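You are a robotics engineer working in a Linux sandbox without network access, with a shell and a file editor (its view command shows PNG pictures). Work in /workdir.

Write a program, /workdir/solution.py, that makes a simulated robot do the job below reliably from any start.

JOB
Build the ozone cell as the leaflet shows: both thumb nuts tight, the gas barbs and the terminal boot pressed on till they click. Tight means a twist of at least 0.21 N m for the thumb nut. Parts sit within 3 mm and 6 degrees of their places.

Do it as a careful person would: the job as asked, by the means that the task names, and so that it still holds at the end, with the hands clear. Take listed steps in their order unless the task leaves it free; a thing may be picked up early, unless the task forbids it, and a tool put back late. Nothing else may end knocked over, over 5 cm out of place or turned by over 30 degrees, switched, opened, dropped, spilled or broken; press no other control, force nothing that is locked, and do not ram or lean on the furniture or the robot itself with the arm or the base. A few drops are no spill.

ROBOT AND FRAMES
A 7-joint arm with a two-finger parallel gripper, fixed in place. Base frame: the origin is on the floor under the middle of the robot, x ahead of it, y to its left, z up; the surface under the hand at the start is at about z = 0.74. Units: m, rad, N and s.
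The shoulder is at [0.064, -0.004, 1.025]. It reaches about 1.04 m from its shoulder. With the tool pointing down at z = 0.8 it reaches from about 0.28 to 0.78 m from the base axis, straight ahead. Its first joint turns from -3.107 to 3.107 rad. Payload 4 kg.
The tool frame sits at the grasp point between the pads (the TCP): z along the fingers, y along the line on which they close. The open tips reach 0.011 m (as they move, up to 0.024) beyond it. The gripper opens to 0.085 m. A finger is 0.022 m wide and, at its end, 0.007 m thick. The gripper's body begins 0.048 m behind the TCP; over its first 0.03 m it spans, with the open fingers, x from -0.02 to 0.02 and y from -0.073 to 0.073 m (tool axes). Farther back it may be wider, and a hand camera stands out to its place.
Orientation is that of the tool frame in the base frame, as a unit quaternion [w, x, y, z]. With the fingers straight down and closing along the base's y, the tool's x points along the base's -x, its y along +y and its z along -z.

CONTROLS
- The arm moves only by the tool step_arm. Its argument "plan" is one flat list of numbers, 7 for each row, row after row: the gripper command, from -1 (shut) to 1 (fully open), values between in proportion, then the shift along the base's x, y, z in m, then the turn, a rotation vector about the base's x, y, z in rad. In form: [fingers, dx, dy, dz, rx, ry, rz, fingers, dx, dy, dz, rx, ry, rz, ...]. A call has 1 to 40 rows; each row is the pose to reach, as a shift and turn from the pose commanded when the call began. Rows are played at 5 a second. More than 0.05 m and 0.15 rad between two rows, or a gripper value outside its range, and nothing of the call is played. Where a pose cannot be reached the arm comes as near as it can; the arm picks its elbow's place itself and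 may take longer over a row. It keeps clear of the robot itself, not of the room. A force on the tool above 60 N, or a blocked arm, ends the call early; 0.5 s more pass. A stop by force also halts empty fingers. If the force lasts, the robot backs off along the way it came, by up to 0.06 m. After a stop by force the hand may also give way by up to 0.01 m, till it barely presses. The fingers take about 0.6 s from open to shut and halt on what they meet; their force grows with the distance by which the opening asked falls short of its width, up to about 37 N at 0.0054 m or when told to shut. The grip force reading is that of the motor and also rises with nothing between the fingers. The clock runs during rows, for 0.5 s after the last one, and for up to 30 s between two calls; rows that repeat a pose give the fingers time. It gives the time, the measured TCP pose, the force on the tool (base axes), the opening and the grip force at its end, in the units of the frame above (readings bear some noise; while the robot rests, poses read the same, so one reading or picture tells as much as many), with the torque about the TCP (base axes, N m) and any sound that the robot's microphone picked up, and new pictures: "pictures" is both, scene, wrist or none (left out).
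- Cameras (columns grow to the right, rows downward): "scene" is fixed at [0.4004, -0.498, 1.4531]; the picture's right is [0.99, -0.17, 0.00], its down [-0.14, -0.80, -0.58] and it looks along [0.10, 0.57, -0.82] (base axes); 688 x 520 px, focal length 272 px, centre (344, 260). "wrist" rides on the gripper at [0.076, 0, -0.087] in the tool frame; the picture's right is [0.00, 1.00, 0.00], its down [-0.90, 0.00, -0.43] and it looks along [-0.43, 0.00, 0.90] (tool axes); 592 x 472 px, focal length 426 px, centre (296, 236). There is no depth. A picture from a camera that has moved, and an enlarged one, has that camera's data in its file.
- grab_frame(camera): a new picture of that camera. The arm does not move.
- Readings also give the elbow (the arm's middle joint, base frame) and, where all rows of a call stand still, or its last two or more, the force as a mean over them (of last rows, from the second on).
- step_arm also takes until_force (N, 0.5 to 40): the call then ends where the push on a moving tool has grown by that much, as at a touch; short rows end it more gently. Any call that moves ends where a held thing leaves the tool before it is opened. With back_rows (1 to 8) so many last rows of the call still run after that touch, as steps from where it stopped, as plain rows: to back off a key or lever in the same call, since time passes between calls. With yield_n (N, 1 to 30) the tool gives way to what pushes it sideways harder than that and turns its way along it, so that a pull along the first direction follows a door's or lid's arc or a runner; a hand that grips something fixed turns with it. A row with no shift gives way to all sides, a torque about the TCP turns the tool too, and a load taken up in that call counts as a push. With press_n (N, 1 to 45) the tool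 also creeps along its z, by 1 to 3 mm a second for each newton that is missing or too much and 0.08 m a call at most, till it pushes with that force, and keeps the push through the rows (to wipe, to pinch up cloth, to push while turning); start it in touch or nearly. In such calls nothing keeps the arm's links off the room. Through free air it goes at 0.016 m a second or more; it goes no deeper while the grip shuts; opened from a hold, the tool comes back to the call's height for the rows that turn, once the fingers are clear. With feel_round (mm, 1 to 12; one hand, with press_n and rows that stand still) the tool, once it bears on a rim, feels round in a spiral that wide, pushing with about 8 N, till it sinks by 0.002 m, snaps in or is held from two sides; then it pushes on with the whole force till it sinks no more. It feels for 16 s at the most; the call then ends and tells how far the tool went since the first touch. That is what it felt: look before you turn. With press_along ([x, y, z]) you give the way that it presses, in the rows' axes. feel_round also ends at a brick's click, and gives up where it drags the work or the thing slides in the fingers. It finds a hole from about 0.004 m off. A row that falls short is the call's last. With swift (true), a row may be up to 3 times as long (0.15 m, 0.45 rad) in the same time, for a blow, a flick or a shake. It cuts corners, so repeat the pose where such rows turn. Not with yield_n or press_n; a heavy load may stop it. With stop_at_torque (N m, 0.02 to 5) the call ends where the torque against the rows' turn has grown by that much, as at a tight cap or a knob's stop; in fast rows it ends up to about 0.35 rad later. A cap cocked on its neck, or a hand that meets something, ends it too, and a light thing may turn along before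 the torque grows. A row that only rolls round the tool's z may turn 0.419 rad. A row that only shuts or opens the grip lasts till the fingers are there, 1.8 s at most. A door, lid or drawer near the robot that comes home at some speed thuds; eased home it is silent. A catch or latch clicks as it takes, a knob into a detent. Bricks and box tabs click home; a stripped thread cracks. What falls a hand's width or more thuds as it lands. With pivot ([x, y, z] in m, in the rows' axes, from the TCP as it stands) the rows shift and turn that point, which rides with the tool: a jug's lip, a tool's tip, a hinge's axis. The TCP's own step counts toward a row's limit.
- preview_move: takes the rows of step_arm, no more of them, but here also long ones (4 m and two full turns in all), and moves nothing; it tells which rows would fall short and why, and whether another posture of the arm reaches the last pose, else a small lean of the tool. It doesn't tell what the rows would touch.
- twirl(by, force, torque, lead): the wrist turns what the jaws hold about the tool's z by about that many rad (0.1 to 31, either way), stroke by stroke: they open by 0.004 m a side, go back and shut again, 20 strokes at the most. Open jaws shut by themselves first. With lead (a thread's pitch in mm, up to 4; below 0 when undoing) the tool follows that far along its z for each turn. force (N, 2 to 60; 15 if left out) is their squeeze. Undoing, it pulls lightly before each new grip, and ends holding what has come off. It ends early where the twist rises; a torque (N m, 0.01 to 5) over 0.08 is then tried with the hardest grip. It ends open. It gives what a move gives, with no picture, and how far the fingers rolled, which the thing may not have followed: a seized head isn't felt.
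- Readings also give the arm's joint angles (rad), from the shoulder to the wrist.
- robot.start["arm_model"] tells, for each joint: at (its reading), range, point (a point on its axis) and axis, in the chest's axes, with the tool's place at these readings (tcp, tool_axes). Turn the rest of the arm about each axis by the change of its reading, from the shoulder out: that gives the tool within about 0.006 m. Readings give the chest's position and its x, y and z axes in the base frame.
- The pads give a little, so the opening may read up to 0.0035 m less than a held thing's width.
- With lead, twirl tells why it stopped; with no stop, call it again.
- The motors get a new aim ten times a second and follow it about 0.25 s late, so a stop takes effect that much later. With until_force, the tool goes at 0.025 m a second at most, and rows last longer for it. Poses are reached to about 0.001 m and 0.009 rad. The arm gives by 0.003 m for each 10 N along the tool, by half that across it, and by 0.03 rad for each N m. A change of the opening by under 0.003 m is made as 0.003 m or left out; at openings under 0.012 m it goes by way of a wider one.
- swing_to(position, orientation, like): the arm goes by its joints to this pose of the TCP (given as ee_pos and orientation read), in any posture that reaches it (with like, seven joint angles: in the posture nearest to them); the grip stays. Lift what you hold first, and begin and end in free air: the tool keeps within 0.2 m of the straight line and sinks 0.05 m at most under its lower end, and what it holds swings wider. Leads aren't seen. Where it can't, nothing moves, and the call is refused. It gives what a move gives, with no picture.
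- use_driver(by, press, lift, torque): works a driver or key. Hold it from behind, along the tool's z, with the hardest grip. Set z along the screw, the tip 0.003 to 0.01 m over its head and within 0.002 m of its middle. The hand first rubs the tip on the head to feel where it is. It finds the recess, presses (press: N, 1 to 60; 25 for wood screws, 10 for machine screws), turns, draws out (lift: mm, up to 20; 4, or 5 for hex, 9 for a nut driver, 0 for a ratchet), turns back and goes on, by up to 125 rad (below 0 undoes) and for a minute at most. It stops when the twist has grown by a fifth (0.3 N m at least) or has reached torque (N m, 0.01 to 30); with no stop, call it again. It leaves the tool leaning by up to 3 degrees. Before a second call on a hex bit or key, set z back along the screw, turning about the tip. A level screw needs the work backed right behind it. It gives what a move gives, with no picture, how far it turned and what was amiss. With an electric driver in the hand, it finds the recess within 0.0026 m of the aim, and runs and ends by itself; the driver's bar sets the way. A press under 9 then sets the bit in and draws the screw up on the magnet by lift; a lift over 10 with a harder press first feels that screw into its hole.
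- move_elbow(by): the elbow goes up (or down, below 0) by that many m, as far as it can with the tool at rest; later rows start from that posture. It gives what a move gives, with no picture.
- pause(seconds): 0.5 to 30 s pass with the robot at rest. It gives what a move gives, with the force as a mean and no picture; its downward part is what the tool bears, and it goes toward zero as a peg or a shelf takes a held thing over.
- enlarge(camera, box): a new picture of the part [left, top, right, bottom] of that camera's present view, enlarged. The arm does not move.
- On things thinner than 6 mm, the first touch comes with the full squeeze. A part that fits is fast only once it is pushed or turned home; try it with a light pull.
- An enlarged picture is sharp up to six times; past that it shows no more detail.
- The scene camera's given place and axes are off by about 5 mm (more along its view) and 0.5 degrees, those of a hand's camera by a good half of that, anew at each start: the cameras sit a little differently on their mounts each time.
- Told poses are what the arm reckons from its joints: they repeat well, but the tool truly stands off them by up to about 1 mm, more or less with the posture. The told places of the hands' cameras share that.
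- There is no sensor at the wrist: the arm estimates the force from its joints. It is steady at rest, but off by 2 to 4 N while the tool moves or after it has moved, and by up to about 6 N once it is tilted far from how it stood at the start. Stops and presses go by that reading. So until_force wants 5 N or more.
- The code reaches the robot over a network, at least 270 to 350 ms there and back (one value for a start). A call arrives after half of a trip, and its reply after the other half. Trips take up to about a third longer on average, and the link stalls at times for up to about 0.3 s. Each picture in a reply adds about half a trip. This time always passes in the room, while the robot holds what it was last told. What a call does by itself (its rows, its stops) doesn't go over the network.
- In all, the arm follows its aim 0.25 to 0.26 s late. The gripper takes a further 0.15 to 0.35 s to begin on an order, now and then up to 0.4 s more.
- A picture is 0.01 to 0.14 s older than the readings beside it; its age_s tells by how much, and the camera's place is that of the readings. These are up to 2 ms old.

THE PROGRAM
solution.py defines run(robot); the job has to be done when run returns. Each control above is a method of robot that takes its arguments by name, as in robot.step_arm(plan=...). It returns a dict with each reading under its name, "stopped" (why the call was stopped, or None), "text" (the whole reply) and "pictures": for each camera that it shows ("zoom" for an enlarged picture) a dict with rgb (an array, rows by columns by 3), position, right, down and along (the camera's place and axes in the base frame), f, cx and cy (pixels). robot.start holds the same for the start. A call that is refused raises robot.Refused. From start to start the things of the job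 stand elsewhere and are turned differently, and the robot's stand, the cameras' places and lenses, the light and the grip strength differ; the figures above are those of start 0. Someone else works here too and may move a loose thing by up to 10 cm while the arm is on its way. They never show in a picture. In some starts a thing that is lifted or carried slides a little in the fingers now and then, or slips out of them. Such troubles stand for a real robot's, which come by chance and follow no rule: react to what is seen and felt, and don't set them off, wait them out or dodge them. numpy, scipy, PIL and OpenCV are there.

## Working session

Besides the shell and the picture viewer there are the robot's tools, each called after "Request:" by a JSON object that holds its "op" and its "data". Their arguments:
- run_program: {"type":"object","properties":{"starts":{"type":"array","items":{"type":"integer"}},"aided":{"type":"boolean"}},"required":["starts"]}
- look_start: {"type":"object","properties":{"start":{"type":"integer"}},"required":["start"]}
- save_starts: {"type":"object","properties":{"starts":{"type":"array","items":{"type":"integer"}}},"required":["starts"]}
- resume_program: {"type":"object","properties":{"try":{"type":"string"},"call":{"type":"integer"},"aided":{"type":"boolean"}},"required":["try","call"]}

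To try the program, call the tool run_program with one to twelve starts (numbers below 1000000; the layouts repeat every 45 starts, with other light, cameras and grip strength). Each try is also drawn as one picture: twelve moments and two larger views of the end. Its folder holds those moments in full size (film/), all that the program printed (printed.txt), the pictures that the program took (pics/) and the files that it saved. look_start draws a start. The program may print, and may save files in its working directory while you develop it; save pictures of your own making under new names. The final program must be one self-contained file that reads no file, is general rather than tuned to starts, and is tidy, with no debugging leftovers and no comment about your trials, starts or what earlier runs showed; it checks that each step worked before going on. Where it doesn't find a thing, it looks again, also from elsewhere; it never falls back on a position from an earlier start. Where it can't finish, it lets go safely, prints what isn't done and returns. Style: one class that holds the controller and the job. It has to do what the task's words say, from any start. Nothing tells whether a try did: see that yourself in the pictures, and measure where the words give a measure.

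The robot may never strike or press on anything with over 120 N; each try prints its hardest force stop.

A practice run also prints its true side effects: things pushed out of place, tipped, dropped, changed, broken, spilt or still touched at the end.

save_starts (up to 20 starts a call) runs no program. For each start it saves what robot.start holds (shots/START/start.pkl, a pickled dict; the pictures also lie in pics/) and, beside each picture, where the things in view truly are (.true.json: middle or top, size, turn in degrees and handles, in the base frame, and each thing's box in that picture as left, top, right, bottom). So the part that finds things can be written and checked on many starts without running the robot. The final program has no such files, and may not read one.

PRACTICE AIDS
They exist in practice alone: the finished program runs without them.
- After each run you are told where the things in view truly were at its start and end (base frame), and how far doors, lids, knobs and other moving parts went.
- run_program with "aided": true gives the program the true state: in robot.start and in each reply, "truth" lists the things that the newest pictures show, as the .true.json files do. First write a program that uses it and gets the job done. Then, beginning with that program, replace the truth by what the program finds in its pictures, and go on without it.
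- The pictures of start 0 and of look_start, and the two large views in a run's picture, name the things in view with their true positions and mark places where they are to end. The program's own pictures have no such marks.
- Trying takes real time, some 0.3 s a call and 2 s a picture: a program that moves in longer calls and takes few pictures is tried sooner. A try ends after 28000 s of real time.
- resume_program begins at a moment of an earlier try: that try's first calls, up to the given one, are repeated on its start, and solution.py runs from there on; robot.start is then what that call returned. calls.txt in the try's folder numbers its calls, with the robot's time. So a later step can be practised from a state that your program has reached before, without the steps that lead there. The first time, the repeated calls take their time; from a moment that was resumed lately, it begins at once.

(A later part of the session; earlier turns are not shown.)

```bash
cd /workdir && cat src/30_edges.py src/40_find.py
```

```text
    # ------------------------------------------------------------------ fitting models to pictures

    @staticmethod
    def distance(model, where, points):
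        """The signed distance of points from a model that stands at a pose."""
        x, y, z = np.moveaxis(carry(np.linalg.inv(where), points), -1, 0).astype(np.float32, order='C')
        solids = [(np.sqrt((x - x0) ** 2 + (y - y0) ** 2) - r0 - (r1 - r0) * ((z - z0) / (z1 - z0)).clip(0, 1),
                   np.maximum(z0 - z, z - z1)) for x0, y0, z0, z1, r0, r1 in model.cones.tolist()]
        solids += [[np.maximum(low - value, value - high) for value, (low, high) in zip((x, y, z), box)]
                   for box in model.boxes.tolist()]
        nearest = np.min([np.sqrt(sum(out.clip(0) ** 2 for out in solid)) + np.max(solid, axis=0).clip(None, 0)
                          for solid in solids], axis=0)
        return np.maximum(nearest, np.interp(z, *model.bore.T[::-1]) - np.hypot(x, y)) if len(model.bore) else nearest

    def outline(self, view, model, where, screens=()):
        """Points on the model's edges that the view can see, and their tangents, in the model's frame."""
        eye = carry(np.linalg.inv(where), self.camera(view)[:3, 3])
        circles, lines = {tuple(rim) for rim in model.rims}, []
        for x, y, z0, z1, r0, r1 in model.cones:
            circles |= {(x, y, z0, r0), (x, y, z1, r1)}
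            away = np.hypot(eye[0] - x, eye[1] - y)
            width = r0 + (r1 - r0) * (eye[2] - z0) / (z1 - z0)
            if abs(width) < away:
                for angle in np.arctan2(eye[1] - y, eye[0] - x) + np.array([-1, 1]) * np.arccos(width / away):
                    lines.append([(x + r * np.cos(angle), y + r * np.sin(angle), z) for z, r in ((z0, r0), (z1, r1))])
        for corners in model.hulls[len(model.cones):]:
            lines += [corners[[i, i + bit]] for bit in (1, 2, 4) for i in range(8) if not i & bit]
        points, tangents = [], []
        for x, y, z, r in sorted(circles):
            angles = np.linspace(0, 2 * np.pi, int(500 * r ** 0.5), endpoint=False)
            points.append(np.c_[x + r * np.cos(angles), y + r * np.sin(angles), np.full(len(angles), z)])
            tangents.append(np.c_[-np.sin(angles), np.cos(angles), 0 * angles])
        for start, end in np.array(lines).reshape(-1, 2, 3):
            count = max(2, int(110 * np.linalg.norm(end - start) ** 0.5))
            points.append(start + np.outer((np.arange(count) + 1) / (count + 1), end - start))
            tangents.append(np.tile(unit(end - start), (count, 1)))
        points, tangents = np.vstack(points), np.vstack(tangents)
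        pixels = self.project(view, carry(where, points))
        seen = np.all((pixels > 5) & (pixels < np.array(view.rgb.shape[1::-1]) - 6), axis=1)
        seen &= np.linalg.norm(np.cross(unit(eye - points), tangents), axis=1) > 0.2
        steps = np.cumsum(np.minimum(0.0005 * 1.15 ** np.arange(60), 0.005))
        for other, at in [(model, where), *screens]:
            doubt = seen.copy()
            if other is not model:
                u, v = np.round(pixels[seen]).astype(int).T
                doubt[seen] = cv2.dilate(self.silhouette(view, other, at), np.ones((7, 7)))[v, u] > 0
            rays = carry(where, points[doubt, None] + unit(eye - points[doubt])[:, None] * steps[:, None])
            seen[doubt] = self.distance(other, at, rays).min(1) > (-0.00012 if other is model else 0.0008)
        return points[seen], tangents[seen]

    def normals(self, view, where, points, tangents):
        """The pixels of edge points, and the directions across the edges there."""
        pixels = self.project(view, carry(where, points))
        along = unit(self.project(view, carry(where, points + 1e-4 * tangents)) - pixels)
        return pixels, along[:, ::-1] * [-1, 1]

    @staticmethod
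    def match(view, pixels, normals, reach):
        """For each pixel: how far along its normal the likeliest edge lies, and whether there is one."""
        offsets = np.arange(-reach - 1.5, reach + 1.6, 0.5)
        grid = pixels[:, None] + normals[:, None] * offsets[:, None]
        strip = sum(cv2.remap(view.smooth, (grid + side * normals[:, None, ::-1] * [-1, 1]).astype(np.float32), None,
                              cv2.INTER_CUBIC, borderMode=cv2.BORDER_REPLICATE) for side in (-1, 0, 1)) / 3
        slope = np.linalg.norm(strip[:, 2:] - strip[:, :-2], axis=2)
        before, here, after = slope[:, :-2], slope[:, 1:-1], slope[:, 2:]
        merit = np.sqrt(here) * np.exp(-(offsets[2:-2] / reach) ** 2)
        merit *= (here >= before) & (here > after) & (here > view.grain)
        best = np.arange(len(pixels)), merit.argmax(1)
        fine = 0.25 * (before[best] - after[best]) / np.minimum(before[best] - 2 * here[best] + after[best], -1e-6)
        return offsets[2:-2][best[1]] + fine.clip(-0.5, 0.5), merit[best] > 0

    @staticmethod
    def nudged(model, where, twist, axes):
        """The pose after a shift and a turn about the model's middle, both given in some axes."""
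        middle = carry(where, model.middle)
        return pose(middle + axes @ twist[:3], axes @ twist[3:]) @ pose(-middle) @ where

    def fit(self, views, model, where, spread, axes=np.eye(3), screens=(), reach=4.0, calibrate=False):
        """Moves a model onto the edges in the views; returns its pose and the share of its edges found.

        spread tells how far the pose may be off: shifts and turns along the axes. To calibrate is to
        correct the hand camera's mount as well."""
        spread = np.r_[np.maximum(spread, 1e-7), np.repeat([0.004, 0.008], 3) if calibrate else []]
        moved, support = np.zeros(len(spread)), 0.0
        for step, radius in enumerate(np.maximum(reach * 0.75 ** np.arange(9), 1.5)):
            if step % 4 == 0:
                edges = [self.outline(view, model, where, [*screens, *view.screens]) for view in views]
            rows, misses, found = [], [], []
            for view, (points, tangents) in zip(views, edges):
                if len(points) < 12:
                    continue
                pixels, normals = self.normals(view, where, points, tangents)
                miss, there = self.match(view, pixels, normals, round(2 * radius) / 2)
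                camera, world = self.camera(view), carry(where, points)
                local = (world - camera[:3, 3]) @ camera[:3, :3]
                pull = np.c_[normals, -(normals * local[:, :2]).sum(1) / local[:, 2]] * view.f / local[:, 2:]
                push = pull @ camera[:3, :3].T
                row = [push @ axes, np.cross(world - carry(where, model.middle), push) @ axes]
                rows.append(np.hstack(row + ([-pull, -np.cross(local, pull)] if calibrate else [])))
                misses.append(miss)
                found.append(there)
            if not rows:
                return where, 0.0
            rows, misses, found = np.vstack(rows), np.concatenate(misses), np.concatenate(found)
            change = np.zeros(len(spread))
            for _ in range(4):
                left = misses - rows @ change
                weight = found / (1 + (left / (0.3 * radius)) ** 2) ** 2 * min(1.0, 150 * len(views) / len(rows))
                change = np.linalg.solve(rows.T @ (weight[:, None] * rows) + np.diag(spread ** -2),
                                         rows.T @ (weight * misses) - moved / spread ** 2)
            moved += change
            where = self.nudged(model, where, change[:6], axes)
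            if calibrate:
                self.mount = self.mount @ pose(change[6:9], change[9:])
            support = float(np.mean(found * np.exp(-(misses - rows @ change) ** 2)))
        return where, support

    def seek(self, view, model, where, spread, axes=np.eye(3), screens=()):
        """Like fit, for a pose that may be far off: first tries many poses within the spread."""
        spread = np.asarray(spread, float)
        points, tangents = self.outline(view, model, where, [*screens, *view.screens])
        if len(points) < 12:
            return where, 0.0
        points, tangents = (values[::1 + len(points) // 250] for values in (points, tangents))
        normals = self.normals(view, where, points, tangents)[1]
        middle = carry(where, model.middle)
        arms = carry(where, points) - middle
        dice = np.random.default_rng(0)
        twists = np.vstack([np.zeros(6), dice.normal(size=(5000, 6)) * spread])
        for blur, shrink in ((2, 0.25), (1, 0.1), (0, 0)):
            turns = Rotation.from_rotvec(twists[:, 3:] @ axes.T).as_matrix()
            pixels = self.project(view, middle + (twists[:, :3] @ axes.T)[:, None] + arms @ turns.transpose(0, 2, 1))
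            merit = self.edge_merit(view, pixels, normals, blur)
            merit -= 0.004 * ((twists / np.maximum(spread, 1e-7)) ** 2).sum(1)
            best = twists[np.argsort(-merit)[:25]]
            twists = np.vstack([best, np.repeat(best, 60, axis=0) + dice.normal(size=(1500, 6)) * spread * shrink])
        starts = (where, self.nudged(model, where, best[0], axes))
        return max((self.fit([view], model, start, spread, axes, screens, 3.0) for start in starts), key=second)

    @staticmethod
    def edge_merit(view, pixels, normals, blur):
        """For each row of pixels: how clearly edges with the given normals pass by, within 0, 1 or 2 pixels."""
        if view.maps is None:
            dx, dy = (cv2.Sobel(view.smooth, cv2.CV_32F, k, 1 - k, scale=1 / 8) for k in (1, 0))
            slopes = [np.linalg.norm(dx * np.float32(np.cos(a)) + dy * np.float32(np.sin(a)), axis=2)
                      for a in np.arange(8) * np.pi / 8]
            sharp = [np.tanh((slopes[k] - slopes[k - 4]).clip(0) / (2.5 * view.grain)) for k in range(8)]
            view.maps = [np.array([cv2.blur(cv2.dilate(one, np.ones((size, size))), (size, size)) for one in sharp])
                         for size in (1, 3, 5)]
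        sectors = np.round(np.arctan2(normals[:, 1], normals[:, 0]) * 8 / np.pi).astype(int) % 8
        u, v = (np.round(pixels[..., k]).clip(0, view.rgb.shape[1 - k] - 1).astype(int) for k in (0, 1))
        return view.maps[blur][sectors, v, u].mean(1)

    # ------------------------------------------------------------------ finding things on the mat

    def segment(self, view, screens):
        """Sets the view's colours relative to the mat, and its masks of the mat and of the hand."""
        logs = np.log(cv2.GaussianBlur(view.rgb.astype(np.float32), (0, 0), 0.8) + 8)
        tint = logs[..., [0, 2, 1]] - logs[..., 1:2] * np.float32([1, 1, 0])
        red, blue = tint[..., 0], tint[..., 1]
        green = (red < -0.1) & (red + blue < -0.17) & (blue > red - 0.12) & (blue < 0.05)
        view.tint = tint - (np.median(tint[green], axis=0) if green.mean() > 0.02 else np.float32([-0.22, -0.16, 5]))
        red, blue = view.tint[..., 0], view.tint[..., 1]
        view.hidden = cv2.dilate(sum(self.silhouette(view, *one) for one in [*view.screens, *screens]), np.ones((11, 11))) > 0
        view.mat = (0.8 * red + 0.6 * blue < 0.125) & (np.abs(0.6 * red - 0.8 * blue) < 0.13) & ~view.hidden

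    @staticmethod
    def blobs(view):
        """The contours of patches that aren't mat, as a whole and split up by their colours."""
        red, blue, light = np.moveaxis(view.tint, 2, 0)
        other = ~view.mat & ~view.hidden
        grey = other & (red < 0.36) & (blue > red - 0.27)
        masks = (other, other & ~grey, other & (red > 0.62), grey, grey & (light < -0.35), grey & (light > -0.1),
                 cv2.morphologyEx(grey.astype(np.uint8), cv2.MORPH_OPEN, np.ones((17, 17))))
        for mask in masks:
            mask = cv2.morphologyEx(mask.astype(np.uint8), cv2.MORPH_CLOSE, np.ones((3, 3)))
            contours, family = cv2.findContours(mask, cv2.RETR_CCOMP, cv2.CHAIN_APPROX_NONE)
            yield from (one for k, one in enumerate(contours) if family[0, k, 3] < 0 and cv2.contourArea(one) > 60)

    @staticmethod
    def thing(kind, rest, stand):
        """A thing at rest; its stand is the level frame under its middle."""
        return SimpleNamespace(kind=kind, rest=rest, stand=stand, pose=stand @ RESTS[kind, rest][0], score=0.0, range=1.0)

    def guesses(self, view, contour, kinds, least=0.62):
        """The things whose colour and silhouette suit a patch."""
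        left, top, wide, high = cv2.boundingRect(contour)
        corner, size = (left - wide // 2, top - high // 2), (2 * high, 2 * wide)
        patch = cv2.drawContours(np.zeros(size, np.uint8), [contour - corner], 0, 1, -1)
        v, u = np.add(np.nonzero(patch), np.array(corner)[::-1, None])
        colour = np.median(view.tint[v, u][~view.mat[v, u]], axis=0)
        for (kind, rest), (_, fold) in RESTS.items():
            model = SHAPES[kind]
            if kind not in kinds or np.any(colour < COLOURS[kind][0]) or np.any(colour > COLOURS[kind][1]):
                continue
            height = TABLE + carry(RESTS[kind, rest][0], model.hulls[-1 if kind != 'base' else -7]).mean(0)[2]
            _, sides, slant = cv2.minAreaRect(np.float32(self.on_level(view, contour[:, 0], height)[:, :2] / MM))
            if not 0.4 < np.hypot(*sides) * MM / (2 * model.radius) < 1.7:
                continue
            aim, tried = self.on_level(view, (u.mean(), v.mean()), height), []
            apart = 10 if (kind, rest) == ('fan', 'upright') else 90
            for yaw in [0] if fold == ROUND else np.radians(slant + np.arange(0, 360 / fold, apart)):
                stand = pose((*aim[:2], TABLE), (0, 0, yaw))
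                for _ in range(3):
                    guess = self.thing(kind, rest, stand)
                    drawn = self.silhouette(view, model, guess.pose, corner, size)
                    mass = cv2.moments(drawn)
                    middle = np.array([mass['m10'], mass['m01']]) / max(mass['m00'], 1) + corner
                    stand = pose(aim - self.on_level(view, middle, height)) @ stand
                guess.score = (drawn & patch).sum() / (drawn | patch).sum()
                tried.append(guess)
            tried.sort(key=lambda one: -one.score)
            yield from (one for one in tried[:2] if one.score > max(least, tried[0].score - 0.15))

    def settle(self, view, thing, reach=4.0):
        """The thing, fitted to the view as it rests, with a score for how well it fits."""
        model, (resting, fold) = SHAPES[thing.kind], RESTS[thing.kind, thing.rest]
        spread = (0.004, 0.004, 0.0005, 0, 0, 0 if fold == ROUND else 0.1)
        where, support = self.fit([view], model, thing.pose, spread, reach=reach)
        fitted = self.thing(thing.kind, thing.rest, where @ np.linalg.inv(resting))
        fitted.score = support + thing.score
        fitted.range = np.linalg.norm(self.camera(view)[:3, 3] - where[:3, 3])
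        return fitted

    def overlap(self, one, other):
        """Whether two things can't both be there."""
        if gap(one.stand, other.stand) > SHAPES[one.kind].radius + SHAPES[other.kind].radius:
            return False
        return gap(one.stand, other.stand) < 0.012 or any(
            self.distance(SHAPES[a.kind], a.pose, carry(b.pose, SKINS[b.kind])).min() < -0.0035
            for a, b in ((one, other), (other, one)))

    def spot(self, view, screens=(), kinds=(*PARTS, 'block')):
        """The things that a view shows on the mat."""
        self.segment(view, screens)
        guesses = sorted((one for contour in self.blobs(view) for one in self.guesses(view, contour, kinds)),
                         key=lambda one: -one.score)
        tried, fits = [], []
        for guess in guesses:
            if any(guess.kind == one.kind and np.abs(guess.pose - one.pose).max() < 0.1
                   and gap(guess.stand, one.stand) < 0.003 for one in tried):
                continue
            tried.append(guess)
            inside = self.silhouette(view, SHAPES[guess.kind], guess.pose)
            around = cv2.dilate(inside, np.ones((11, 11))) > cv2.dilate(inside, np.ones((5, 5)))
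            if view.mat[around].sum() > 0.5 * (around & ~view.hidden).sum() > 0.25 * around.sum():
                fits.append(self.settle(view, guess))
        found = []
        for one in sorted(fits, key=lambda one: -one.score):
            if one.score > (1.15 if one.kind == 'barb' else 1.4) and not any(self.overlap(one, other) for other in found):
                found.append(one)
        return found

    def level_under(self, point, without=None):
        """The height of the mat, or of a low thing on it, at a place."""
        points = self.obstacles(without)
        under = (np.linalg.norm(points[:, :2] - point[:2], axis=1) < 0.004) & (points[:, 2] < TABLE + 0.026)
        return points[under, 2].max(initial=TABLE)

    def make_out(self, view, thing):
        """A thing that may lie on or lean against others, as its edges and colour show it near a guess; else None."""
        model, (resting, fold) = SHAPES[thing.kind], RESTS[thing.kind, thing.rest]
        screens, yaw = self.assembly() + self.load(), 0 if fold == ROUND else 0.12
        level = pose((*thing.stand[:2, 3], self.level_under(thing.stand[:3, 3], thing)),
                     (0, 0, np.arctan2(*thing.stand[1::-1, 0]))) @ resting
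        flat = self.seek(view, model, level, (0.003, 0.003, 0.0003, 0, 0, yaw), screens=screens)
        leaning = self.seek(view, model, thing.pose, (0.003, 0.003, 0.005, 0.2, 0.2, yaw), screens=screens)
        where, support = leaning if leaning[1] > flat[1] + 0.12 else flat
        shown, whole = (len(self.outline(view, model, where, some)[0]) for some in (screens + view.screens, ()))
        coloured = cv2.inRange(view.tint, *COLOURS[thing.kind])[self.silhouette(view, model, where) > 0]
        points = carry(where, SKINS[thing.kind])
        sunk = min(points[:, 2].min() - TABLE, *(self.distance(*one, points).min() for one in self.assembly()))
        if support < 0.62 or shown < 0.55 * whole or np.mean(coloured > 0) < 0.3 or sunk < -0.004:
            return None
        found = self.thing(thing.kind, thing.rest, where @ np.linalg.inv(resting))
        found.score, found.range = support + 0.6, np.linalg.norm(self.camera(view)[:3, 3] - where[:3, 3])
        return found

    def scan(self, view, kind):
        """Searches a view from above for the edges of an unknown part that doesn't lie free on the mat."""
        pixels = np.argwhere(cv2.blur(cv2.inRange(view.tint, *COLOURS[kind]), (25, 25))[::3, ::3] > 25)[:, ::-1] * 3
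        ground = self.on_level(view, pixels, TABLE + 0.02)
        worth = (self.clutter[cells(ground)] == 0) & (ground[:, 0] > 0.28)
        for old in self.things:
            worth &= np.linalg.norm(ground[:, :2] - old.stand[:2, 3], axis=1) > SHAPES[old.kind].radius * (old.kind != 'block')
        pixels, peaks = pixels[worth], []
        for (name, rest), (resting, fold) in RESTS.items():
            top = TABLE + 0.01 + carry(resting, SHAPES[name].corners)[:, 2].max()
            for yaw in np.arange(0, 2 * np.pi / fold, 0.27) if name == kind and len(pixels) else ():
                where = pose((*self.on_level(view, view.centre, top)[:2], TABLE + 0.01), (0, 0, yaw)) @ resting
                edges, normals = self.normals(view, where, *self.outline(view, SHAPES[kind], where))
                few = slice(None, None, 1 + len(edges) // 70)
                merit = self.edge_merit(view, pixels[:, None] + edges[few] - view.centre, normals[few], 2)
                for _ in range(6):
                    best = pixels[merit.argmax()]
                    peaks.append((merit.max(), pose((*self.on_level(view, best, top)[:2], TABLE + 0.01), (0, 0, yaw)), rest))
                    merit[np.abs(pixels - best).max(1) < 12] = 0
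        found = [self.make_out(view, self.thing(kind, rest, stand)) for _, stand, rest in sorted(peaks, key=first)[-8:]]
        found = [one for one in found if one and not any(self.overlap(one, old) for old in self.things)]
        return sorted(found, key=lambda one: -one.score)[:1]
```

```bash
cd /workdir && cat src/50_arm.py src/60_world.py
```

```text
    # ------------------------------------------------------------------ the arm

    def note(self, reply):
        turn = Rotation.from_quat(np.roll(reply['orientation'], -1)).as_rotvec()
        self.tool = self.drift @ pose(reply['ee_pos'], turn)
        self.width = reply['gripper_width']
        self.clicks += any(sound in str(reply.get('heard')) for sound in ('snap', 'click'))
        self.reply = reply

    def holds(self):
        """Whether there is something between the fingers."""
        return self.width > 0.003 and self.reply['grip_force'] > 1.5

    @staticmethod
    def wrist_offset(tool):
        return tool[:3, 3] - HAND * tool[:3, 2] - SHOULDER

    def joints_for(self, tool, like=np.zeros(7), wary=0.0):
        """The joint angles that reach a pose with the elbow up; the wrist is bent the way nearest to a posture."""
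        wrist = self.wrist_offset(tool)
        far = np.linalg.norm(wrist)
        shoulder = np.arccos(np.clip((UPPER_ARM ** 2 + far ** 2 - FOREARM ** 2) / (2 * UPPER_ARM * far), -1, 1))
        elbow = np.arccos(np.clip((far ** 2 - UPPER_ARM ** 2 - FOREARM ** 2) / (2 * UPPER_ARM * FOREARM), -1, 1))
        bearing, slope = np.arctan2(wrist[1], wrist[0]), np.arccos(wrist[2] / far) - shoulder
        hand = (spin(bearing) @ pitch(slope + elbow)).T @ tool
        twist, bend = np.arctan2(hand[1, 2], hand[0, 2]), np.arccos(np.clip(hand[2, 2], -1, 1))
        roll = np.arctan2(hand[2, 1], hand[2, 0])
        postures = [np.array([bearing, slope, 0, elbow, wrapped(flip - twist), sign * bend, wrapped(roll + flip)])
                    for sign, flip in ((1, 0), (-1, np.pi))]
        return min(postures, key=lambda joints: np.abs(joints - like)[4:] @ (1.2, 0.5, 1)
                   + wary * max(0.0, np.abs(joints[[4, 6]]).max() - 2.7))

    @staticmethod
    def tool_at(joints):
        shoulder = pose(SHOULDER) @ spin(joints[0]) @ pitch(joints[1]) @ spin(-joints[2])
        wrist = lifted(pitch(joints[3]), UPPER_ARM) @ lifted(spin(-joints[4]), FOREARM) @ pitch(joints[5])
        return shoulder @ wrist @ lifted(spin(np.pi - joints[6]), HAND)

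    def slack(self, tool, like=np.zeros(7)):
        """How far the arm is from its limits and from a stretched elbow or wrist at a pose, in rad."""
        joints = self.joints_for(tool, like)
        return min(np.min(JOINT_LIMITS - np.abs(joints)), joints[3] - 0.2, abs(joints[5]) - 0.1)

    @staticmethod
    def rows(start, end, stride):
        """Poses on the straight way between two poses, the end included."""
        shift, turn = end[:3, 3] - start[:3, 3], turn_between(start, end)
        count = max(1, int(np.ceil(max(np.linalg.norm(shift) / stride, np.linalg.norm(turn) / 0.14))))
        return [pose(start[:3, 3] + share * shift, share * turn) @ pose(-start[:3, 3]) @ start
                for share in np.arange(1, count + 1) / count]

    def move(self, *goals, grip=None, stride=0.04, **options):
        """Goes straight from goal to goal; returns why the arm stopped short, or None."""
        self.grip = self.grip if grip is None else min(grip, OPEN)
        rows = [row for start, end in zip((self.aim, *goals), goals) for row in self.rows(start, end, stride)]
        while rows:
            plan = []
            while rows and len(plan) < 7 * 40 and np.linalg.norm(turn_between(self.aim, rows[0])) < 2.8:
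                row = rows.pop(0)
                plan += [2 * self.grip / OPEN - 1, *(row[:3, 3] - self.aim[:3, 3]), *turn_between(self.aim, row)]
            self.note(self.robot.step_arm(plan=[float(value) for value in plan], **options))
            if self.reply['stopped']:
                self.aim = self.tool
                return self.reply['stopped']
            self.aim = row
        return None

    def obstacles(self, without=None):
        """Points on all known things."""
        known = [(one.kind, one.pose) for one in self.things if one is not without]
        known += [(one.kind, self.cell @ one.place) for one in self.built]
        return np.vstack([np.zeros((0, 3))] + [carry(where, SKINS[kind]) for kind, where in known])

    def room(self, model, where, points):
        """How near a model comes to some points, up to 0.02 m."""
        local = (points - where[:3, 3]) @ where[:3, :3]
        near = np.all((local > model.corners.min(0) - 0.02) & (local < model.corners.max(0) + 0.02), axis=1)
        return float(self.distance(model, np.eye(4), local[near]).min(initial=0.02))

    def clearances(self, tool, opening, points, load=None):
        """The room round the fingers with their load, round the rest of the hand, and above the clutter."""
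        front = [(fingers(opening), tool)] + ([(SHAPES[load.kind], tool @ load.pose)] if load else [])
        tips = np.vstack([carry(where, model.corners) for model, where in front])
        outside = np.vstack([tips, carry(tool, BODY_SKIN)])
        heights, under = self.clutter[cells(outside)], points[points[:, 2] > tips[:, 2].min() - 0.001]
        return np.array([min(self.room(*one, under) for one in front),
                         min(self.room(model, tool, points) for model in (BODY, CAMERA)),
                         (outside[:, 2] - TABLE - heights)[heights > 0].min(initial=0.02)])

    def passage(self, tool, points):
        """The clearances of the hand on its way, and its height above all that may stand on the mat unnoticed."""
        opening = self.held.width + PLAY if self.held else self.grip
        ends = [carry(tool, fingers(opening).corners), carry(tool, BODY_SKIN)]
        ends += [carry(tool @ self.held.pose, SHAPES[self.held.kind].corners)] if self.held else []
        return np.r_[self.clearances(tool, opening, points, self.held), np.vstack(ends)[:, 2].min() - TABLE - 0.075]

    def raised(self, tool, level, radius):
        """A pose brought up to a level, and drawn in toward the shoulder to a radius and to within reach."""
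        far, bearing = polar(tool[:3, 3])
        tool = pose(around(min(far, radius), bearing, max(level, tool[2, 3])) - tool[:3, 3]) @ tool
        wrist = self.wrist_offset(tool)
        excess = max(0.0, 1 - np.sqrt(0.715 ** 2 - min(wrist[2], 0.65) ** 2) / np.hypot(*wrist[:2]))
        return pose((*(-excess * wrist[:2]), 0)) @ tool

    def route(self, goal):
        """The lowest clear way to a pose: the poses on the way out, the postures of a swing, the poses on the way in."""
        points, now = self.obstacles(), np.array(self.reply['joint angles'])
        then, top = self.joints_for(goal, now, wary=50), max(self.aim[2, 3], goal[2, 3])
        enough = np.min([np.full(4, 0.017), self.passage(self.aim, points), self.passage(goal, points)], axis=0) - 0.002
        detours = [(top + rise, 0.66) for rise in np.arange(-1, 6) * 0.03]
        detours += [(level, radius) for radius in (0.56, 0.46) for level in (1.0, 1.08, 1.16, 1.24)]
        ways = []
        for detour in (None, *detours):
            out, back = ([tool] + [self.raised(tool, detour[0], radius) for radius in (1.0, detour[1])] if detour
                         else [tool] for tool in (self.aim, goal))
            start, end = self.joints_for(out[-1], now), self.joints_for(back[-1], then)
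            postures = np.linspace(start, end, 3 + int(np.max(np.abs(end - start) / JOINT_STRIDES)))
            straight = [(row, like) for legs, like in ((out, now), (back, then))
                        for leg in zip(legs, legs[1:]) for row in self.rows(*leg, 0.03)]
            rooms = [self.passage(tool, points) - enough
                     for tool in (*(row for row, _ in straight), *map(self.tool_at, postures))]
            cramped = min((self.slack(*one) for one in straight), default=0.0)
            ways.append((min(np.min(rooms), 0.05 * (cramped + 0.1)), out[1:], postures, back[::-1]))
            if ways[-1][0] >= 0:
                break
        return max(ways, key=first)[1:]

    def travel(self, goal, grip=None):
        """Goes to a pose in free air; gives up on the way only when its load has slipped out."""
        if grip is not None and grip != self.grip:
            self.move(self.aim, grip=grip)
        for _ in range(3):
            out, postures, (end, *back) = self.route(goal)
            stop = self.move(*out) or self.swing(postures, end) or self.move(*back)
            if not stop or self.held and not self.holds():
                return
        raise RuntimeError(f'the arm cannot go its way ({stop})')

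    def swing(self, postures, goal):
        """Goes through postures by the joints, in as many swings as it takes to keep to them."""
        tools = [self.tool_at(joints) for joints in postures]
        places = np.array([tool[:3, 3] for tool in tools])
        astray = np.linalg.norm(places - np.linspace(places[0], places[-1], len(places)), axis=1).max()
        if np.abs(postures[-1] - self.reply['joint angles']).max() < 0.15:
            return self.move(goal)
        if len(postures) < 5 or astray < 0.15 and places[:, 2].min() > places[[0, -1], 2].min() - 0.03:
            try:
                orientation = np.roll(Rotation.from_matrix(goal[:3, :3]).as_quat(), 1)
                self.note(self.robot.swing_to(position=(goal - self.drift)[:3, 3].tolist(),
                                              orientation=orientation.tolist(), like=postures[-1].tolist()))
                self.aim = self.tool if self.reply['stopped'] else goal
                return self.reply['stopped']
            except self.robot.Refused:
                if len(postures) < 5:
                    return self.move(*tools[1:-1], goal)
        half = len(postures) // 2
        return self.swing(postures[:half + 1], tools[half]) or self.swing(postures[half:], goal)

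    # ------------------------------------------------------------------ keeping track of the things

    def assembly(self, cell=None):
        """The models of the base and the parts on it, with their poses."""
        return [(SHAPES[one.kind], (self.cell if cell is None else cell) @ one.place) for one in self.built]

    def known(self, kind):
        return [one for one in self.things if one.kind == kind]

    def forget(self, *gone):
        self.things = [one for one in self.things if not any(one is other for other in gone)]

    def observe(self, view):
        """Forgets the things that a view shows to be gone and adds those it shows; returns the latter."""
        found = self.spot(view, self.assembly() + self.load())
        for old in list(self.things):
            inside = self.silhouette(view, SHAPES[old.kind], old.pose) > 0
            pixel = self.project(view, old.stand[:3, 3])
            if np.all((pixel > 10) & (pixel < np.array(view.rgb.shape[1::-1]) - 10)) and view.mat[inside].mean() > 0.7:
                self.forget(old)
        for new in found:
            rivals = [old for old in self.things if self.overlap(new, old)]
            if all(new.score - 0.5 * new.range > old.score - 0.5 * old.range - 0.15 * (new.kind == old.kind)
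                   for old in rivals):
                self.forget(*rivals)
                self.things.append(new)
        return found

    def load(self):
        return [(SHAPES[self.held.kind], self.tool @ self.held.pose)] if self.held else []

    def look_down(self, radius, bearing, height):
        """A view straight down from a place of the camera."""
        tool = hand_pose((0, 0, 0), bearing, 0.44)
        self.travel(pose(around(radius, bearing, height) - (tool @ self.on_hand)[:3, 3]) @ tool,
                    None if self.held else OPEN)
        return self.look()

    def survey(self):
        """Finds the cell's base, calibrates the camera on it, and finds everything else."""
        views = []
        for radius, bearings in ((0.57, np.linspace(1, -1, 7)), (0.42, np.linspace(-1, 1, 7))):
            views += [self.look_down(radius, bearing, 1.35) for bearing in bearings]
            bases = [one for view in views for one in self.spot(view, kinds=('base',)) if one.score > 1.4]
            if bases:
                break
        else:
            raise RuntimeError('the base of the cell is not to be seen')
        self.cell = max(bases, key=lambda one: one.score).pose
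        close = self.calibrate()
        self.built = [SimpleNamespace(kind='base', place=np.eye(4))]
        for view in views + close:
            self.observe(view)
        self.map_clutter(views)

    def calibrate(self):
        """Fits the base and the camera's mount to views from four sides; returns the views."""
        views = []
        for height in (0.98, 1.01):
            bearing = polar(self.cell[:3, 3])[1]
            for heading in np.array([-2.36, -0.79, 0.79, 2.36]) * (-1 if views else 1):
                self.travel(hand_pose((*self.cell[:2, 3], height), bearing + heading, 0), OPEN)
                views.append(self.look())
            self.mount = np.eye(4)
            self.cell = pose((0, 0, TABLE - self.cell[2, 3])) @ self.cell
            for reach in (14, 8, 4, 2.5):
                self.cell, support = self.fit(views, SHAPES['base'], self.cell, (0.004, 0.004, 0.0003, 0.001, 0.001, 0.03),
                                              reach=reach, calibrate=True)
            if support > 0.6:
                self.on_hand[:3, 3] = np.mean([(np.linalg.inv(view.tool) @ view.told)[:3, 3] for view in views], axis=0)
                return views
        raise RuntimeError('the base of the cell does not look as it should')

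    def map_clutter(self, views):
        """Takes the far places where no view shows the mat or a known thing for rising obstacles."""
        ground = np.moveaxis(around(*np.meshgrid(RADII, BEARINGS, indexing='ij'), TABLE), 0, -1)
        free = np.zeros(self.clutter.shape, bool)
        for view in views:
            mask = view.mat.astype(np.uint8)
            for model, where in self.assembly() + [(SHAPES[one.kind], one.pose) for one in self.things]:
                mask |= cv2.dilate(self.silhouette(view, model, where), np.ones((9, 9)))
            mask = cv2.morphologyEx(mask, cv2.MORPH_OPEN, np.ones((5, 5)))
            free |= cv2.remap(mask, self.project(view, ground).astype(np.float32), None, cv2.INTER_NEAREST) > 0
        self.bare = cv2.erode(cv2.morphologyEx(np.uint8(free), cv2.MORPH_CLOSE, np.ones((3, 3))), np.ones((9, 11))) > 0
        taken = cv2.morphologyEx(np.uint8(~free & (RADII[:, None] > 0.64)), cv2.MORPH_OPEN, np.ones((4, 3)))
        heights = np.zeros(taken.shape, np.float32)
        for row in range(1, len(RADII)):
            heights[row] = taken[row] * np.clip(heights[row - 1] + 1.6 * (RADII[1] - RADII[0]), 0.05, 0.3)
        self.clutter = cv2.dilate(heights, np.ones((1, 5)))

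    def search(self, kind, near=None):
        """Looks for one more part of a kind about a place and the cell and, where none is known, all over the mat."""
        count = len(self.known(kind))
        spots = [polar(point) for point in (near, self.cell[:3, 3]) if point is not None]
        places = [(np.clip(radius + out, 0.38, 0.68), bearing + aside, 1.2)
                  for out, aside in ((0, 0), (-0.08, 0.2), (0.06, -0.2)) for radius, bearing in spots]
        for radius, height, views in () if count else ((0.57, 1.35, 7), (0.64, 1.18, 9), (0.42, 1.18, 7)):
            places += [(radius, bearing, height) for bearing in np.linspace(1.05, -1.05, views) * (-1) ** (views == 9)]
        for place in places:
            view = self.look_down(*place)
            self.observe(view)
            if len(self.known(kind)) <= count:
                self.things += self.scan(view, kind)
            if len(self.known(kind)) > count:
                return
        if not self.known(kind):
            raise RuntimeError(f'no {kind} is to be seen')

    def find_cell(self):
        """Finds the cell's base again, in case it has been moved."""
        radius, bearing = polar(self.cell[:3, 3])
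        for out, aside in ((-0.06, 0), (0, 0), (-0.06, 0.2), (-0.06, -0.2), (0.04, 0.15), (0.04, -0.15)):
            view = self.look_down(np.clip(radius + out, 0.4, 0.64), bearing + aside, 1.3)
            self.segment(view, self.load())
            guesses = [one.pose for contour in self.blobs(view) for one in self.guesses(view, contour, ('base',), 0.45)]
            fits = []
            for where in [self.cell, *guesses]:
                for spread in (0.008, 0.001):
                    screens = self.assembly(where)[1:] + self.load()
                    where, support = self.seek(view, SHAPES['base'], where, np.array([1, 1, 0, 0, 0, 10]) * spread,
                                               screens=screens)
                fits.append((support, where))
            support, where = max(fits, key=first)
            if support > 0.55:
                self.cell = where
                self.observe(view)
                return
        raise RuntimeError('the base of the cell is not to be seen')
```

```bash
cd /workdir && cat src/70_plan.py src/80_job.py
```

```text
    # ------------------------------------------------------------------ choosing how to hold a part

    def grasps(self, thing, lean, for_cell):
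        """The tool's poses for taking a thing at a lean, each with the thing's width between the pads.

        For the cell, a part is held by its upper end and must be fit to be stood up with the camera above it."""
        handling, fold = PARTS[thing.kind], RESTS[thing.kind, thing.rest][1]
        hand = hand_pose((0, 0, 0), 0, lean)
        for turn in np.linspace(0, 2 * np.pi, max(fold, 4), endpoint=False):
            stand = thing.stand @ spin(turn)
            lie = np.linalg.inv(stand) @ thing.pose
            length, width, _ = np.ptp(carry(lie, SHAPES[thing.kind].corners), axis=0)
            crosswise = abs(lie[1, 2]) > 0.5 or abs(width - handling.width) > 0.008
            if width + PLAY > OPEN or for_cell and crosswise:
                continue
            width = handling.width if for_cell or fold == ROUND else width
            low, high, bearing = fingertip(hand, width)
            height = (handling.cover if thing.rest == 'upright' else 0.0016) - low[2]
            if not for_cell or thing.rest == 'upright':
                shifts = np.array([0] if for_cell or fold == ROUND else [0, 0.25, -0.25]) * length - bearing[0]
            elif hand[:3, 2] @ lie[:3, 2] < 0.01 and hand[:3, 0] @ lie[:3, 2] > 0:
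                shifts = [lie[0, 3] + handling.cover - min(low[0], high[0])]
            else:
                shifts = []
            yield from ((stand @ pose((shift, 0, height)) @ hand, width) for shift in shifts)

    def effort(self, tool, hover, width, points):
        """How awkward it is to work at a pose that is reached from a hover; infinite where it can't be done."""
        slack = min(self.slack(tool, self.joints_for(hover)), self.slack(hover))
        body, tips = (carry(tool, some)[:, 2].min() - TABLE for some in (BODY_SKIN, fingers(width).corners))
        if slack < 0.05 or body < 0.012 or tips < 0.001:
            return np.inf
        rooms = np.full(3, 0.02)
        for on_way in (*(lifted(tool, height) for height in np.arange(0, hover[2, 3] - tool[2, 3], 0.025)), hover):
            rooms = np.minimum(rooms, self.clearances(on_way, width + PLAY, points) - (0, 0.005, 0))
            if min(rooms[:2]) < 0.0005:
                return np.inf
        return max(0.0, 0.08 / slack - 0.3) + np.sum((0.008 / rooms[:2] - 0.7).clip(0)) + max(0.0, -150 * rooms[2])

    @staticmethod
    def hover_over(tool, foot, step):
        """The pose from which a part's foot and its seat can be seen, before the tool sets it there."""
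        back = unit(np.cross(tool[:3, 1], (0, 0, 1))) * (0.03 if step.kind != 'fan' else 0)
        return pose(back + (0, 0, step.clear + 0.02 - foot)) @ tool

    def release_pose(self, tool, kind):
        """Where a part is let go: at its place, or as near to it as a ring on the rod can be brought."""
        if kind in RINGS:
            rod = carry(self.cell, [(0, 0, z) for z in np.arange(0.02, 0.1521, 0.004)])
            for height in np.arange(0, 0.1, 0.004):
                if min(self.room(model, lifted(tool, height), rod) for model in (BODY, CAMERA)) > 0.013:
                    return lifted(tool, height)
        return tool

    def placing(self, held, step, points):
        """The least effort for setting a held part into the cell, and the goal for it."""
        fold, options = RESTS.get((held.kind, 'upright'), (None, ROUND))[1], []
        for turn in np.linspace(0, 2 * np.pi, fold, endpoint=False):
            goal = self.cell @ step.place @ spin(turn)
            tool = goal @ np.linalg.inv(held.pose)
            options.append((0.25 * abs(self.joints_for(tool)[6]), tool, goal))
        best = (np.inf, None)
        for effort, tool, goal in sorted(options, key=first):
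            if effort < best[0]:
                hover = self.hover_over(tool, goal[2, 3], step)
                effort += self.effort(self.release_pose(tool, held.kind), hover, held.width, points)
                best = min(best, (effort, goal), key=first)
        return best

    def parking(self, held, rest, points):
        """The least effort for putting a held part down where it is easy to take, and the goal for it."""
        points, options = points[::7], []
        for radius in (0.48, 0.42, 0.54, 0.6, 0.36):
            for bearing in np.arange(-0.9, 0.91, 0.1):
                spot = around(radius, bearing, TABLE)
                space = np.linalg.norm(points[:, :2] - spot[:2], axis=1).min() - SHAPES[held.kind].radius
                if space > 0.02 and self.bare[cells(spot)]:
                    effort = 30 * max(0.0, 0.07 - space) + np.linalg.norm(spot - held.origin) + 3 * abs(radius - 0.48)
                    options += [(effort + 0.5 * abs(turn) * (rest == 'lying'), pose(spot, (0, 0, bearing + np.pi + turn)))
                                for turn in np.arange(-3, 5) * np.pi / 4]
        best = (np.inf, None)
        for effort, stand in sorted(options, key=first)[:120]:
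            if effort < best[0]:
                goal = stand @ RESTS[held.kind, rest][0]
                tool = goal @ np.linalg.inv(held.pose)
                effort += self.effort(tool, lifted(tool, HOVER), held.width, points) + 0.1 * abs(self.joints_for(tool)[6])
                best = min(best, (effort, goal), key=first)
        return best

    def plan(self, thing, step):
        """The best way to take a thing: for its place in the cell, else to stand it up or to lay it down elsewhere.

        The plan's rest is how the thing is put down, None for the cell."""
        points, best = self.obstacles(thing), SimpleNamespace(effort=np.inf)
        uses = [(None, 0), (thing.rest, 5)]
        uses += [('upright', 3.5)] if thing.rest == 'lying' and thing.kind in ('tube', 'fan') else []
        for rest, detour in uses:
            for lean in LEANS if rest or thing.kind != 'nut' else (0,):
                base = detour + 3 * abs(lean)
                grasps = self.grasps(thing, lean, rest != thing.rest) if base < best.effort else ()
                options = [(base + 0.15 * np.linalg.norm(turn_between(self.aim, tool)) + 0.1 * abs(self.joints_for(tool)[6])
                            + 20 * gap(tool, thing.stand) * bool(rest)
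                            + self.effort(tool, lifted(tool, HOVER), width, points), tool, width) for tool, width in grasps]
                for effort, tool, width in sorted(options, key=first)[:2]:
                    if effort < best.effort:
                        held = SimpleNamespace(kind=thing.kind, pose=np.linalg.inv(tool) @ thing.pose, width=width,
                                               rest=thing.rest, origin=thing.stand[:3, 3])
                        more, goal = self.parking(held, rest, points) if rest else self.placing(held, step, points)
                        if effort + more < best.effort:
                            best = SimpleNamespace(effort=effort + more, tool=tool, held=held, goal=goal, rest=rest)
        return best

    # ------------------------------------------------------------------ taking a part

    def fetch(self, step):
        """Takes a part so that it can be set into the cell; returns the goal for it."""
        near = None
        for _ in range(16):
            if not self.known(step.kind):
                self.search(step.kind, near)
            for thing in sorted(self.known(step.kind), key=lambda one: 0.5 * one.range - one.score):
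                plan = self.plan(thing, step)
                if plan.effort < np.inf:
                    break
            else:
                self.search(step.kind, thing.stand[:3, 3])
                continue
            near = thing.stand[:3, 3]
            self.travel(lifted(plan.tool, HOVER), plan.held.width + PLAY)
            thing = self.confirm(thing)
            if thing is None:
                self.search(step.kind, near)
                continue
            plan = self.plan(thing, step)
            if plan.effort < np.inf and self.take(thing, plan):
                if plan.rest is None:
                    return plan.goal
                self.park(plan.goal, plan.rest)
        raise RuntimeError(f'the {step.kind} could not be taken')

    def confirm(self, thing):
        """Looks whether a thing is still about where it was; returns it as it is seen now."""
        self.forget(thing)
        view = self.look()
        seen = [one for one in self.observe(view) if one.kind == thing.kind and gap(one.stand, thing.stand) < 0.025]
        thing = seen[0] if seen else self.make_out(view, thing)
        if thing:
            self.forget(*(one for one in self.things if self.overlap(one, thing)))
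            self.things.append(thing)
        return thing

    def take(self, thing, plan):
        """Comes down on a thing, grips it and lifts it; returns whether it came along."""
        tool, held = plan.tool, plan.held
        if np.linalg.norm(turn_between(self.aim, tool)) > 0.2 or abs(self.grip - held.width - PLAY) > 0.002:
            self.travel(lifted(tool, HOVER), held.width + PLAY)
        top = carry(thing.pose, SHAPES[thing.kind].corners)[:, 2].max()
        above = lifted(tool, top + 0.005 - fingertip(tool, self.grip)[0][2])
        if not (self.move(lifted(tool, 0.07), above, stride=0.025) or self.move(tool, until_force=8)):
            if self.move(tool, grip=held.width - 0.004 if thing.kind == 'seal' else 0):
                self.move(tool, tool)
            if self.holds() and abs(self.width - held.width) < 0.006:
                self.forget(thing)
                self.held, held.pose = held, np.linalg.inv(self.tool) @ thing.pose
                self.move(lifted(tool, 0.02), lifted(tool, HOVER), stride=0.025)
                if self.holds():
                    return True
                self.things.append(thing)
            self.let_go(held.width)
        self.move(lifted(tool, HOVER))
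        return False

    def let_go(self, width):
        self.held = None
        self.move(self.aim, grip=max(width + PLAY, self.width + 0.006))

    def park(self, goal, rest):
        """Puts the held part down on the mat, and looks for it should it slip out on the way."""
        held, tool = self.held, goal @ np.linalg.inv(self.held.pose)
        self.travel(lifted(tool, HOVER))
        if not self.holds():
            return self.recover()
        self.move(lifted(tool, 0.012), stride=0.025) or self.move(tool, until_force=6)
        self.things.append(self.thing(held.kind, rest, goal @ np.linalg.inv(RESTS[held.kind, rest][0])))
        self.let_go(held.width)
        self.move(lifted(tool, HOVER))

    def put_away(self):
        """Puts the held part down as it lay before, so that it can be taken anew."""
        effort, goal = self.parking(self.held, self.held.rest, self.obstacles())
        if effort == np.inf:
            raise RuntimeError(f'there is no room to put the {self.held.kind} down')
        self.park(goal, self.held.rest)

    def recover(self):
        """Looks for the part that has slipped out of the fingers."""
        held = self.held
        self.let_go(held.width)
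        self.search(held.kind, self.tool[:3, 3])
```

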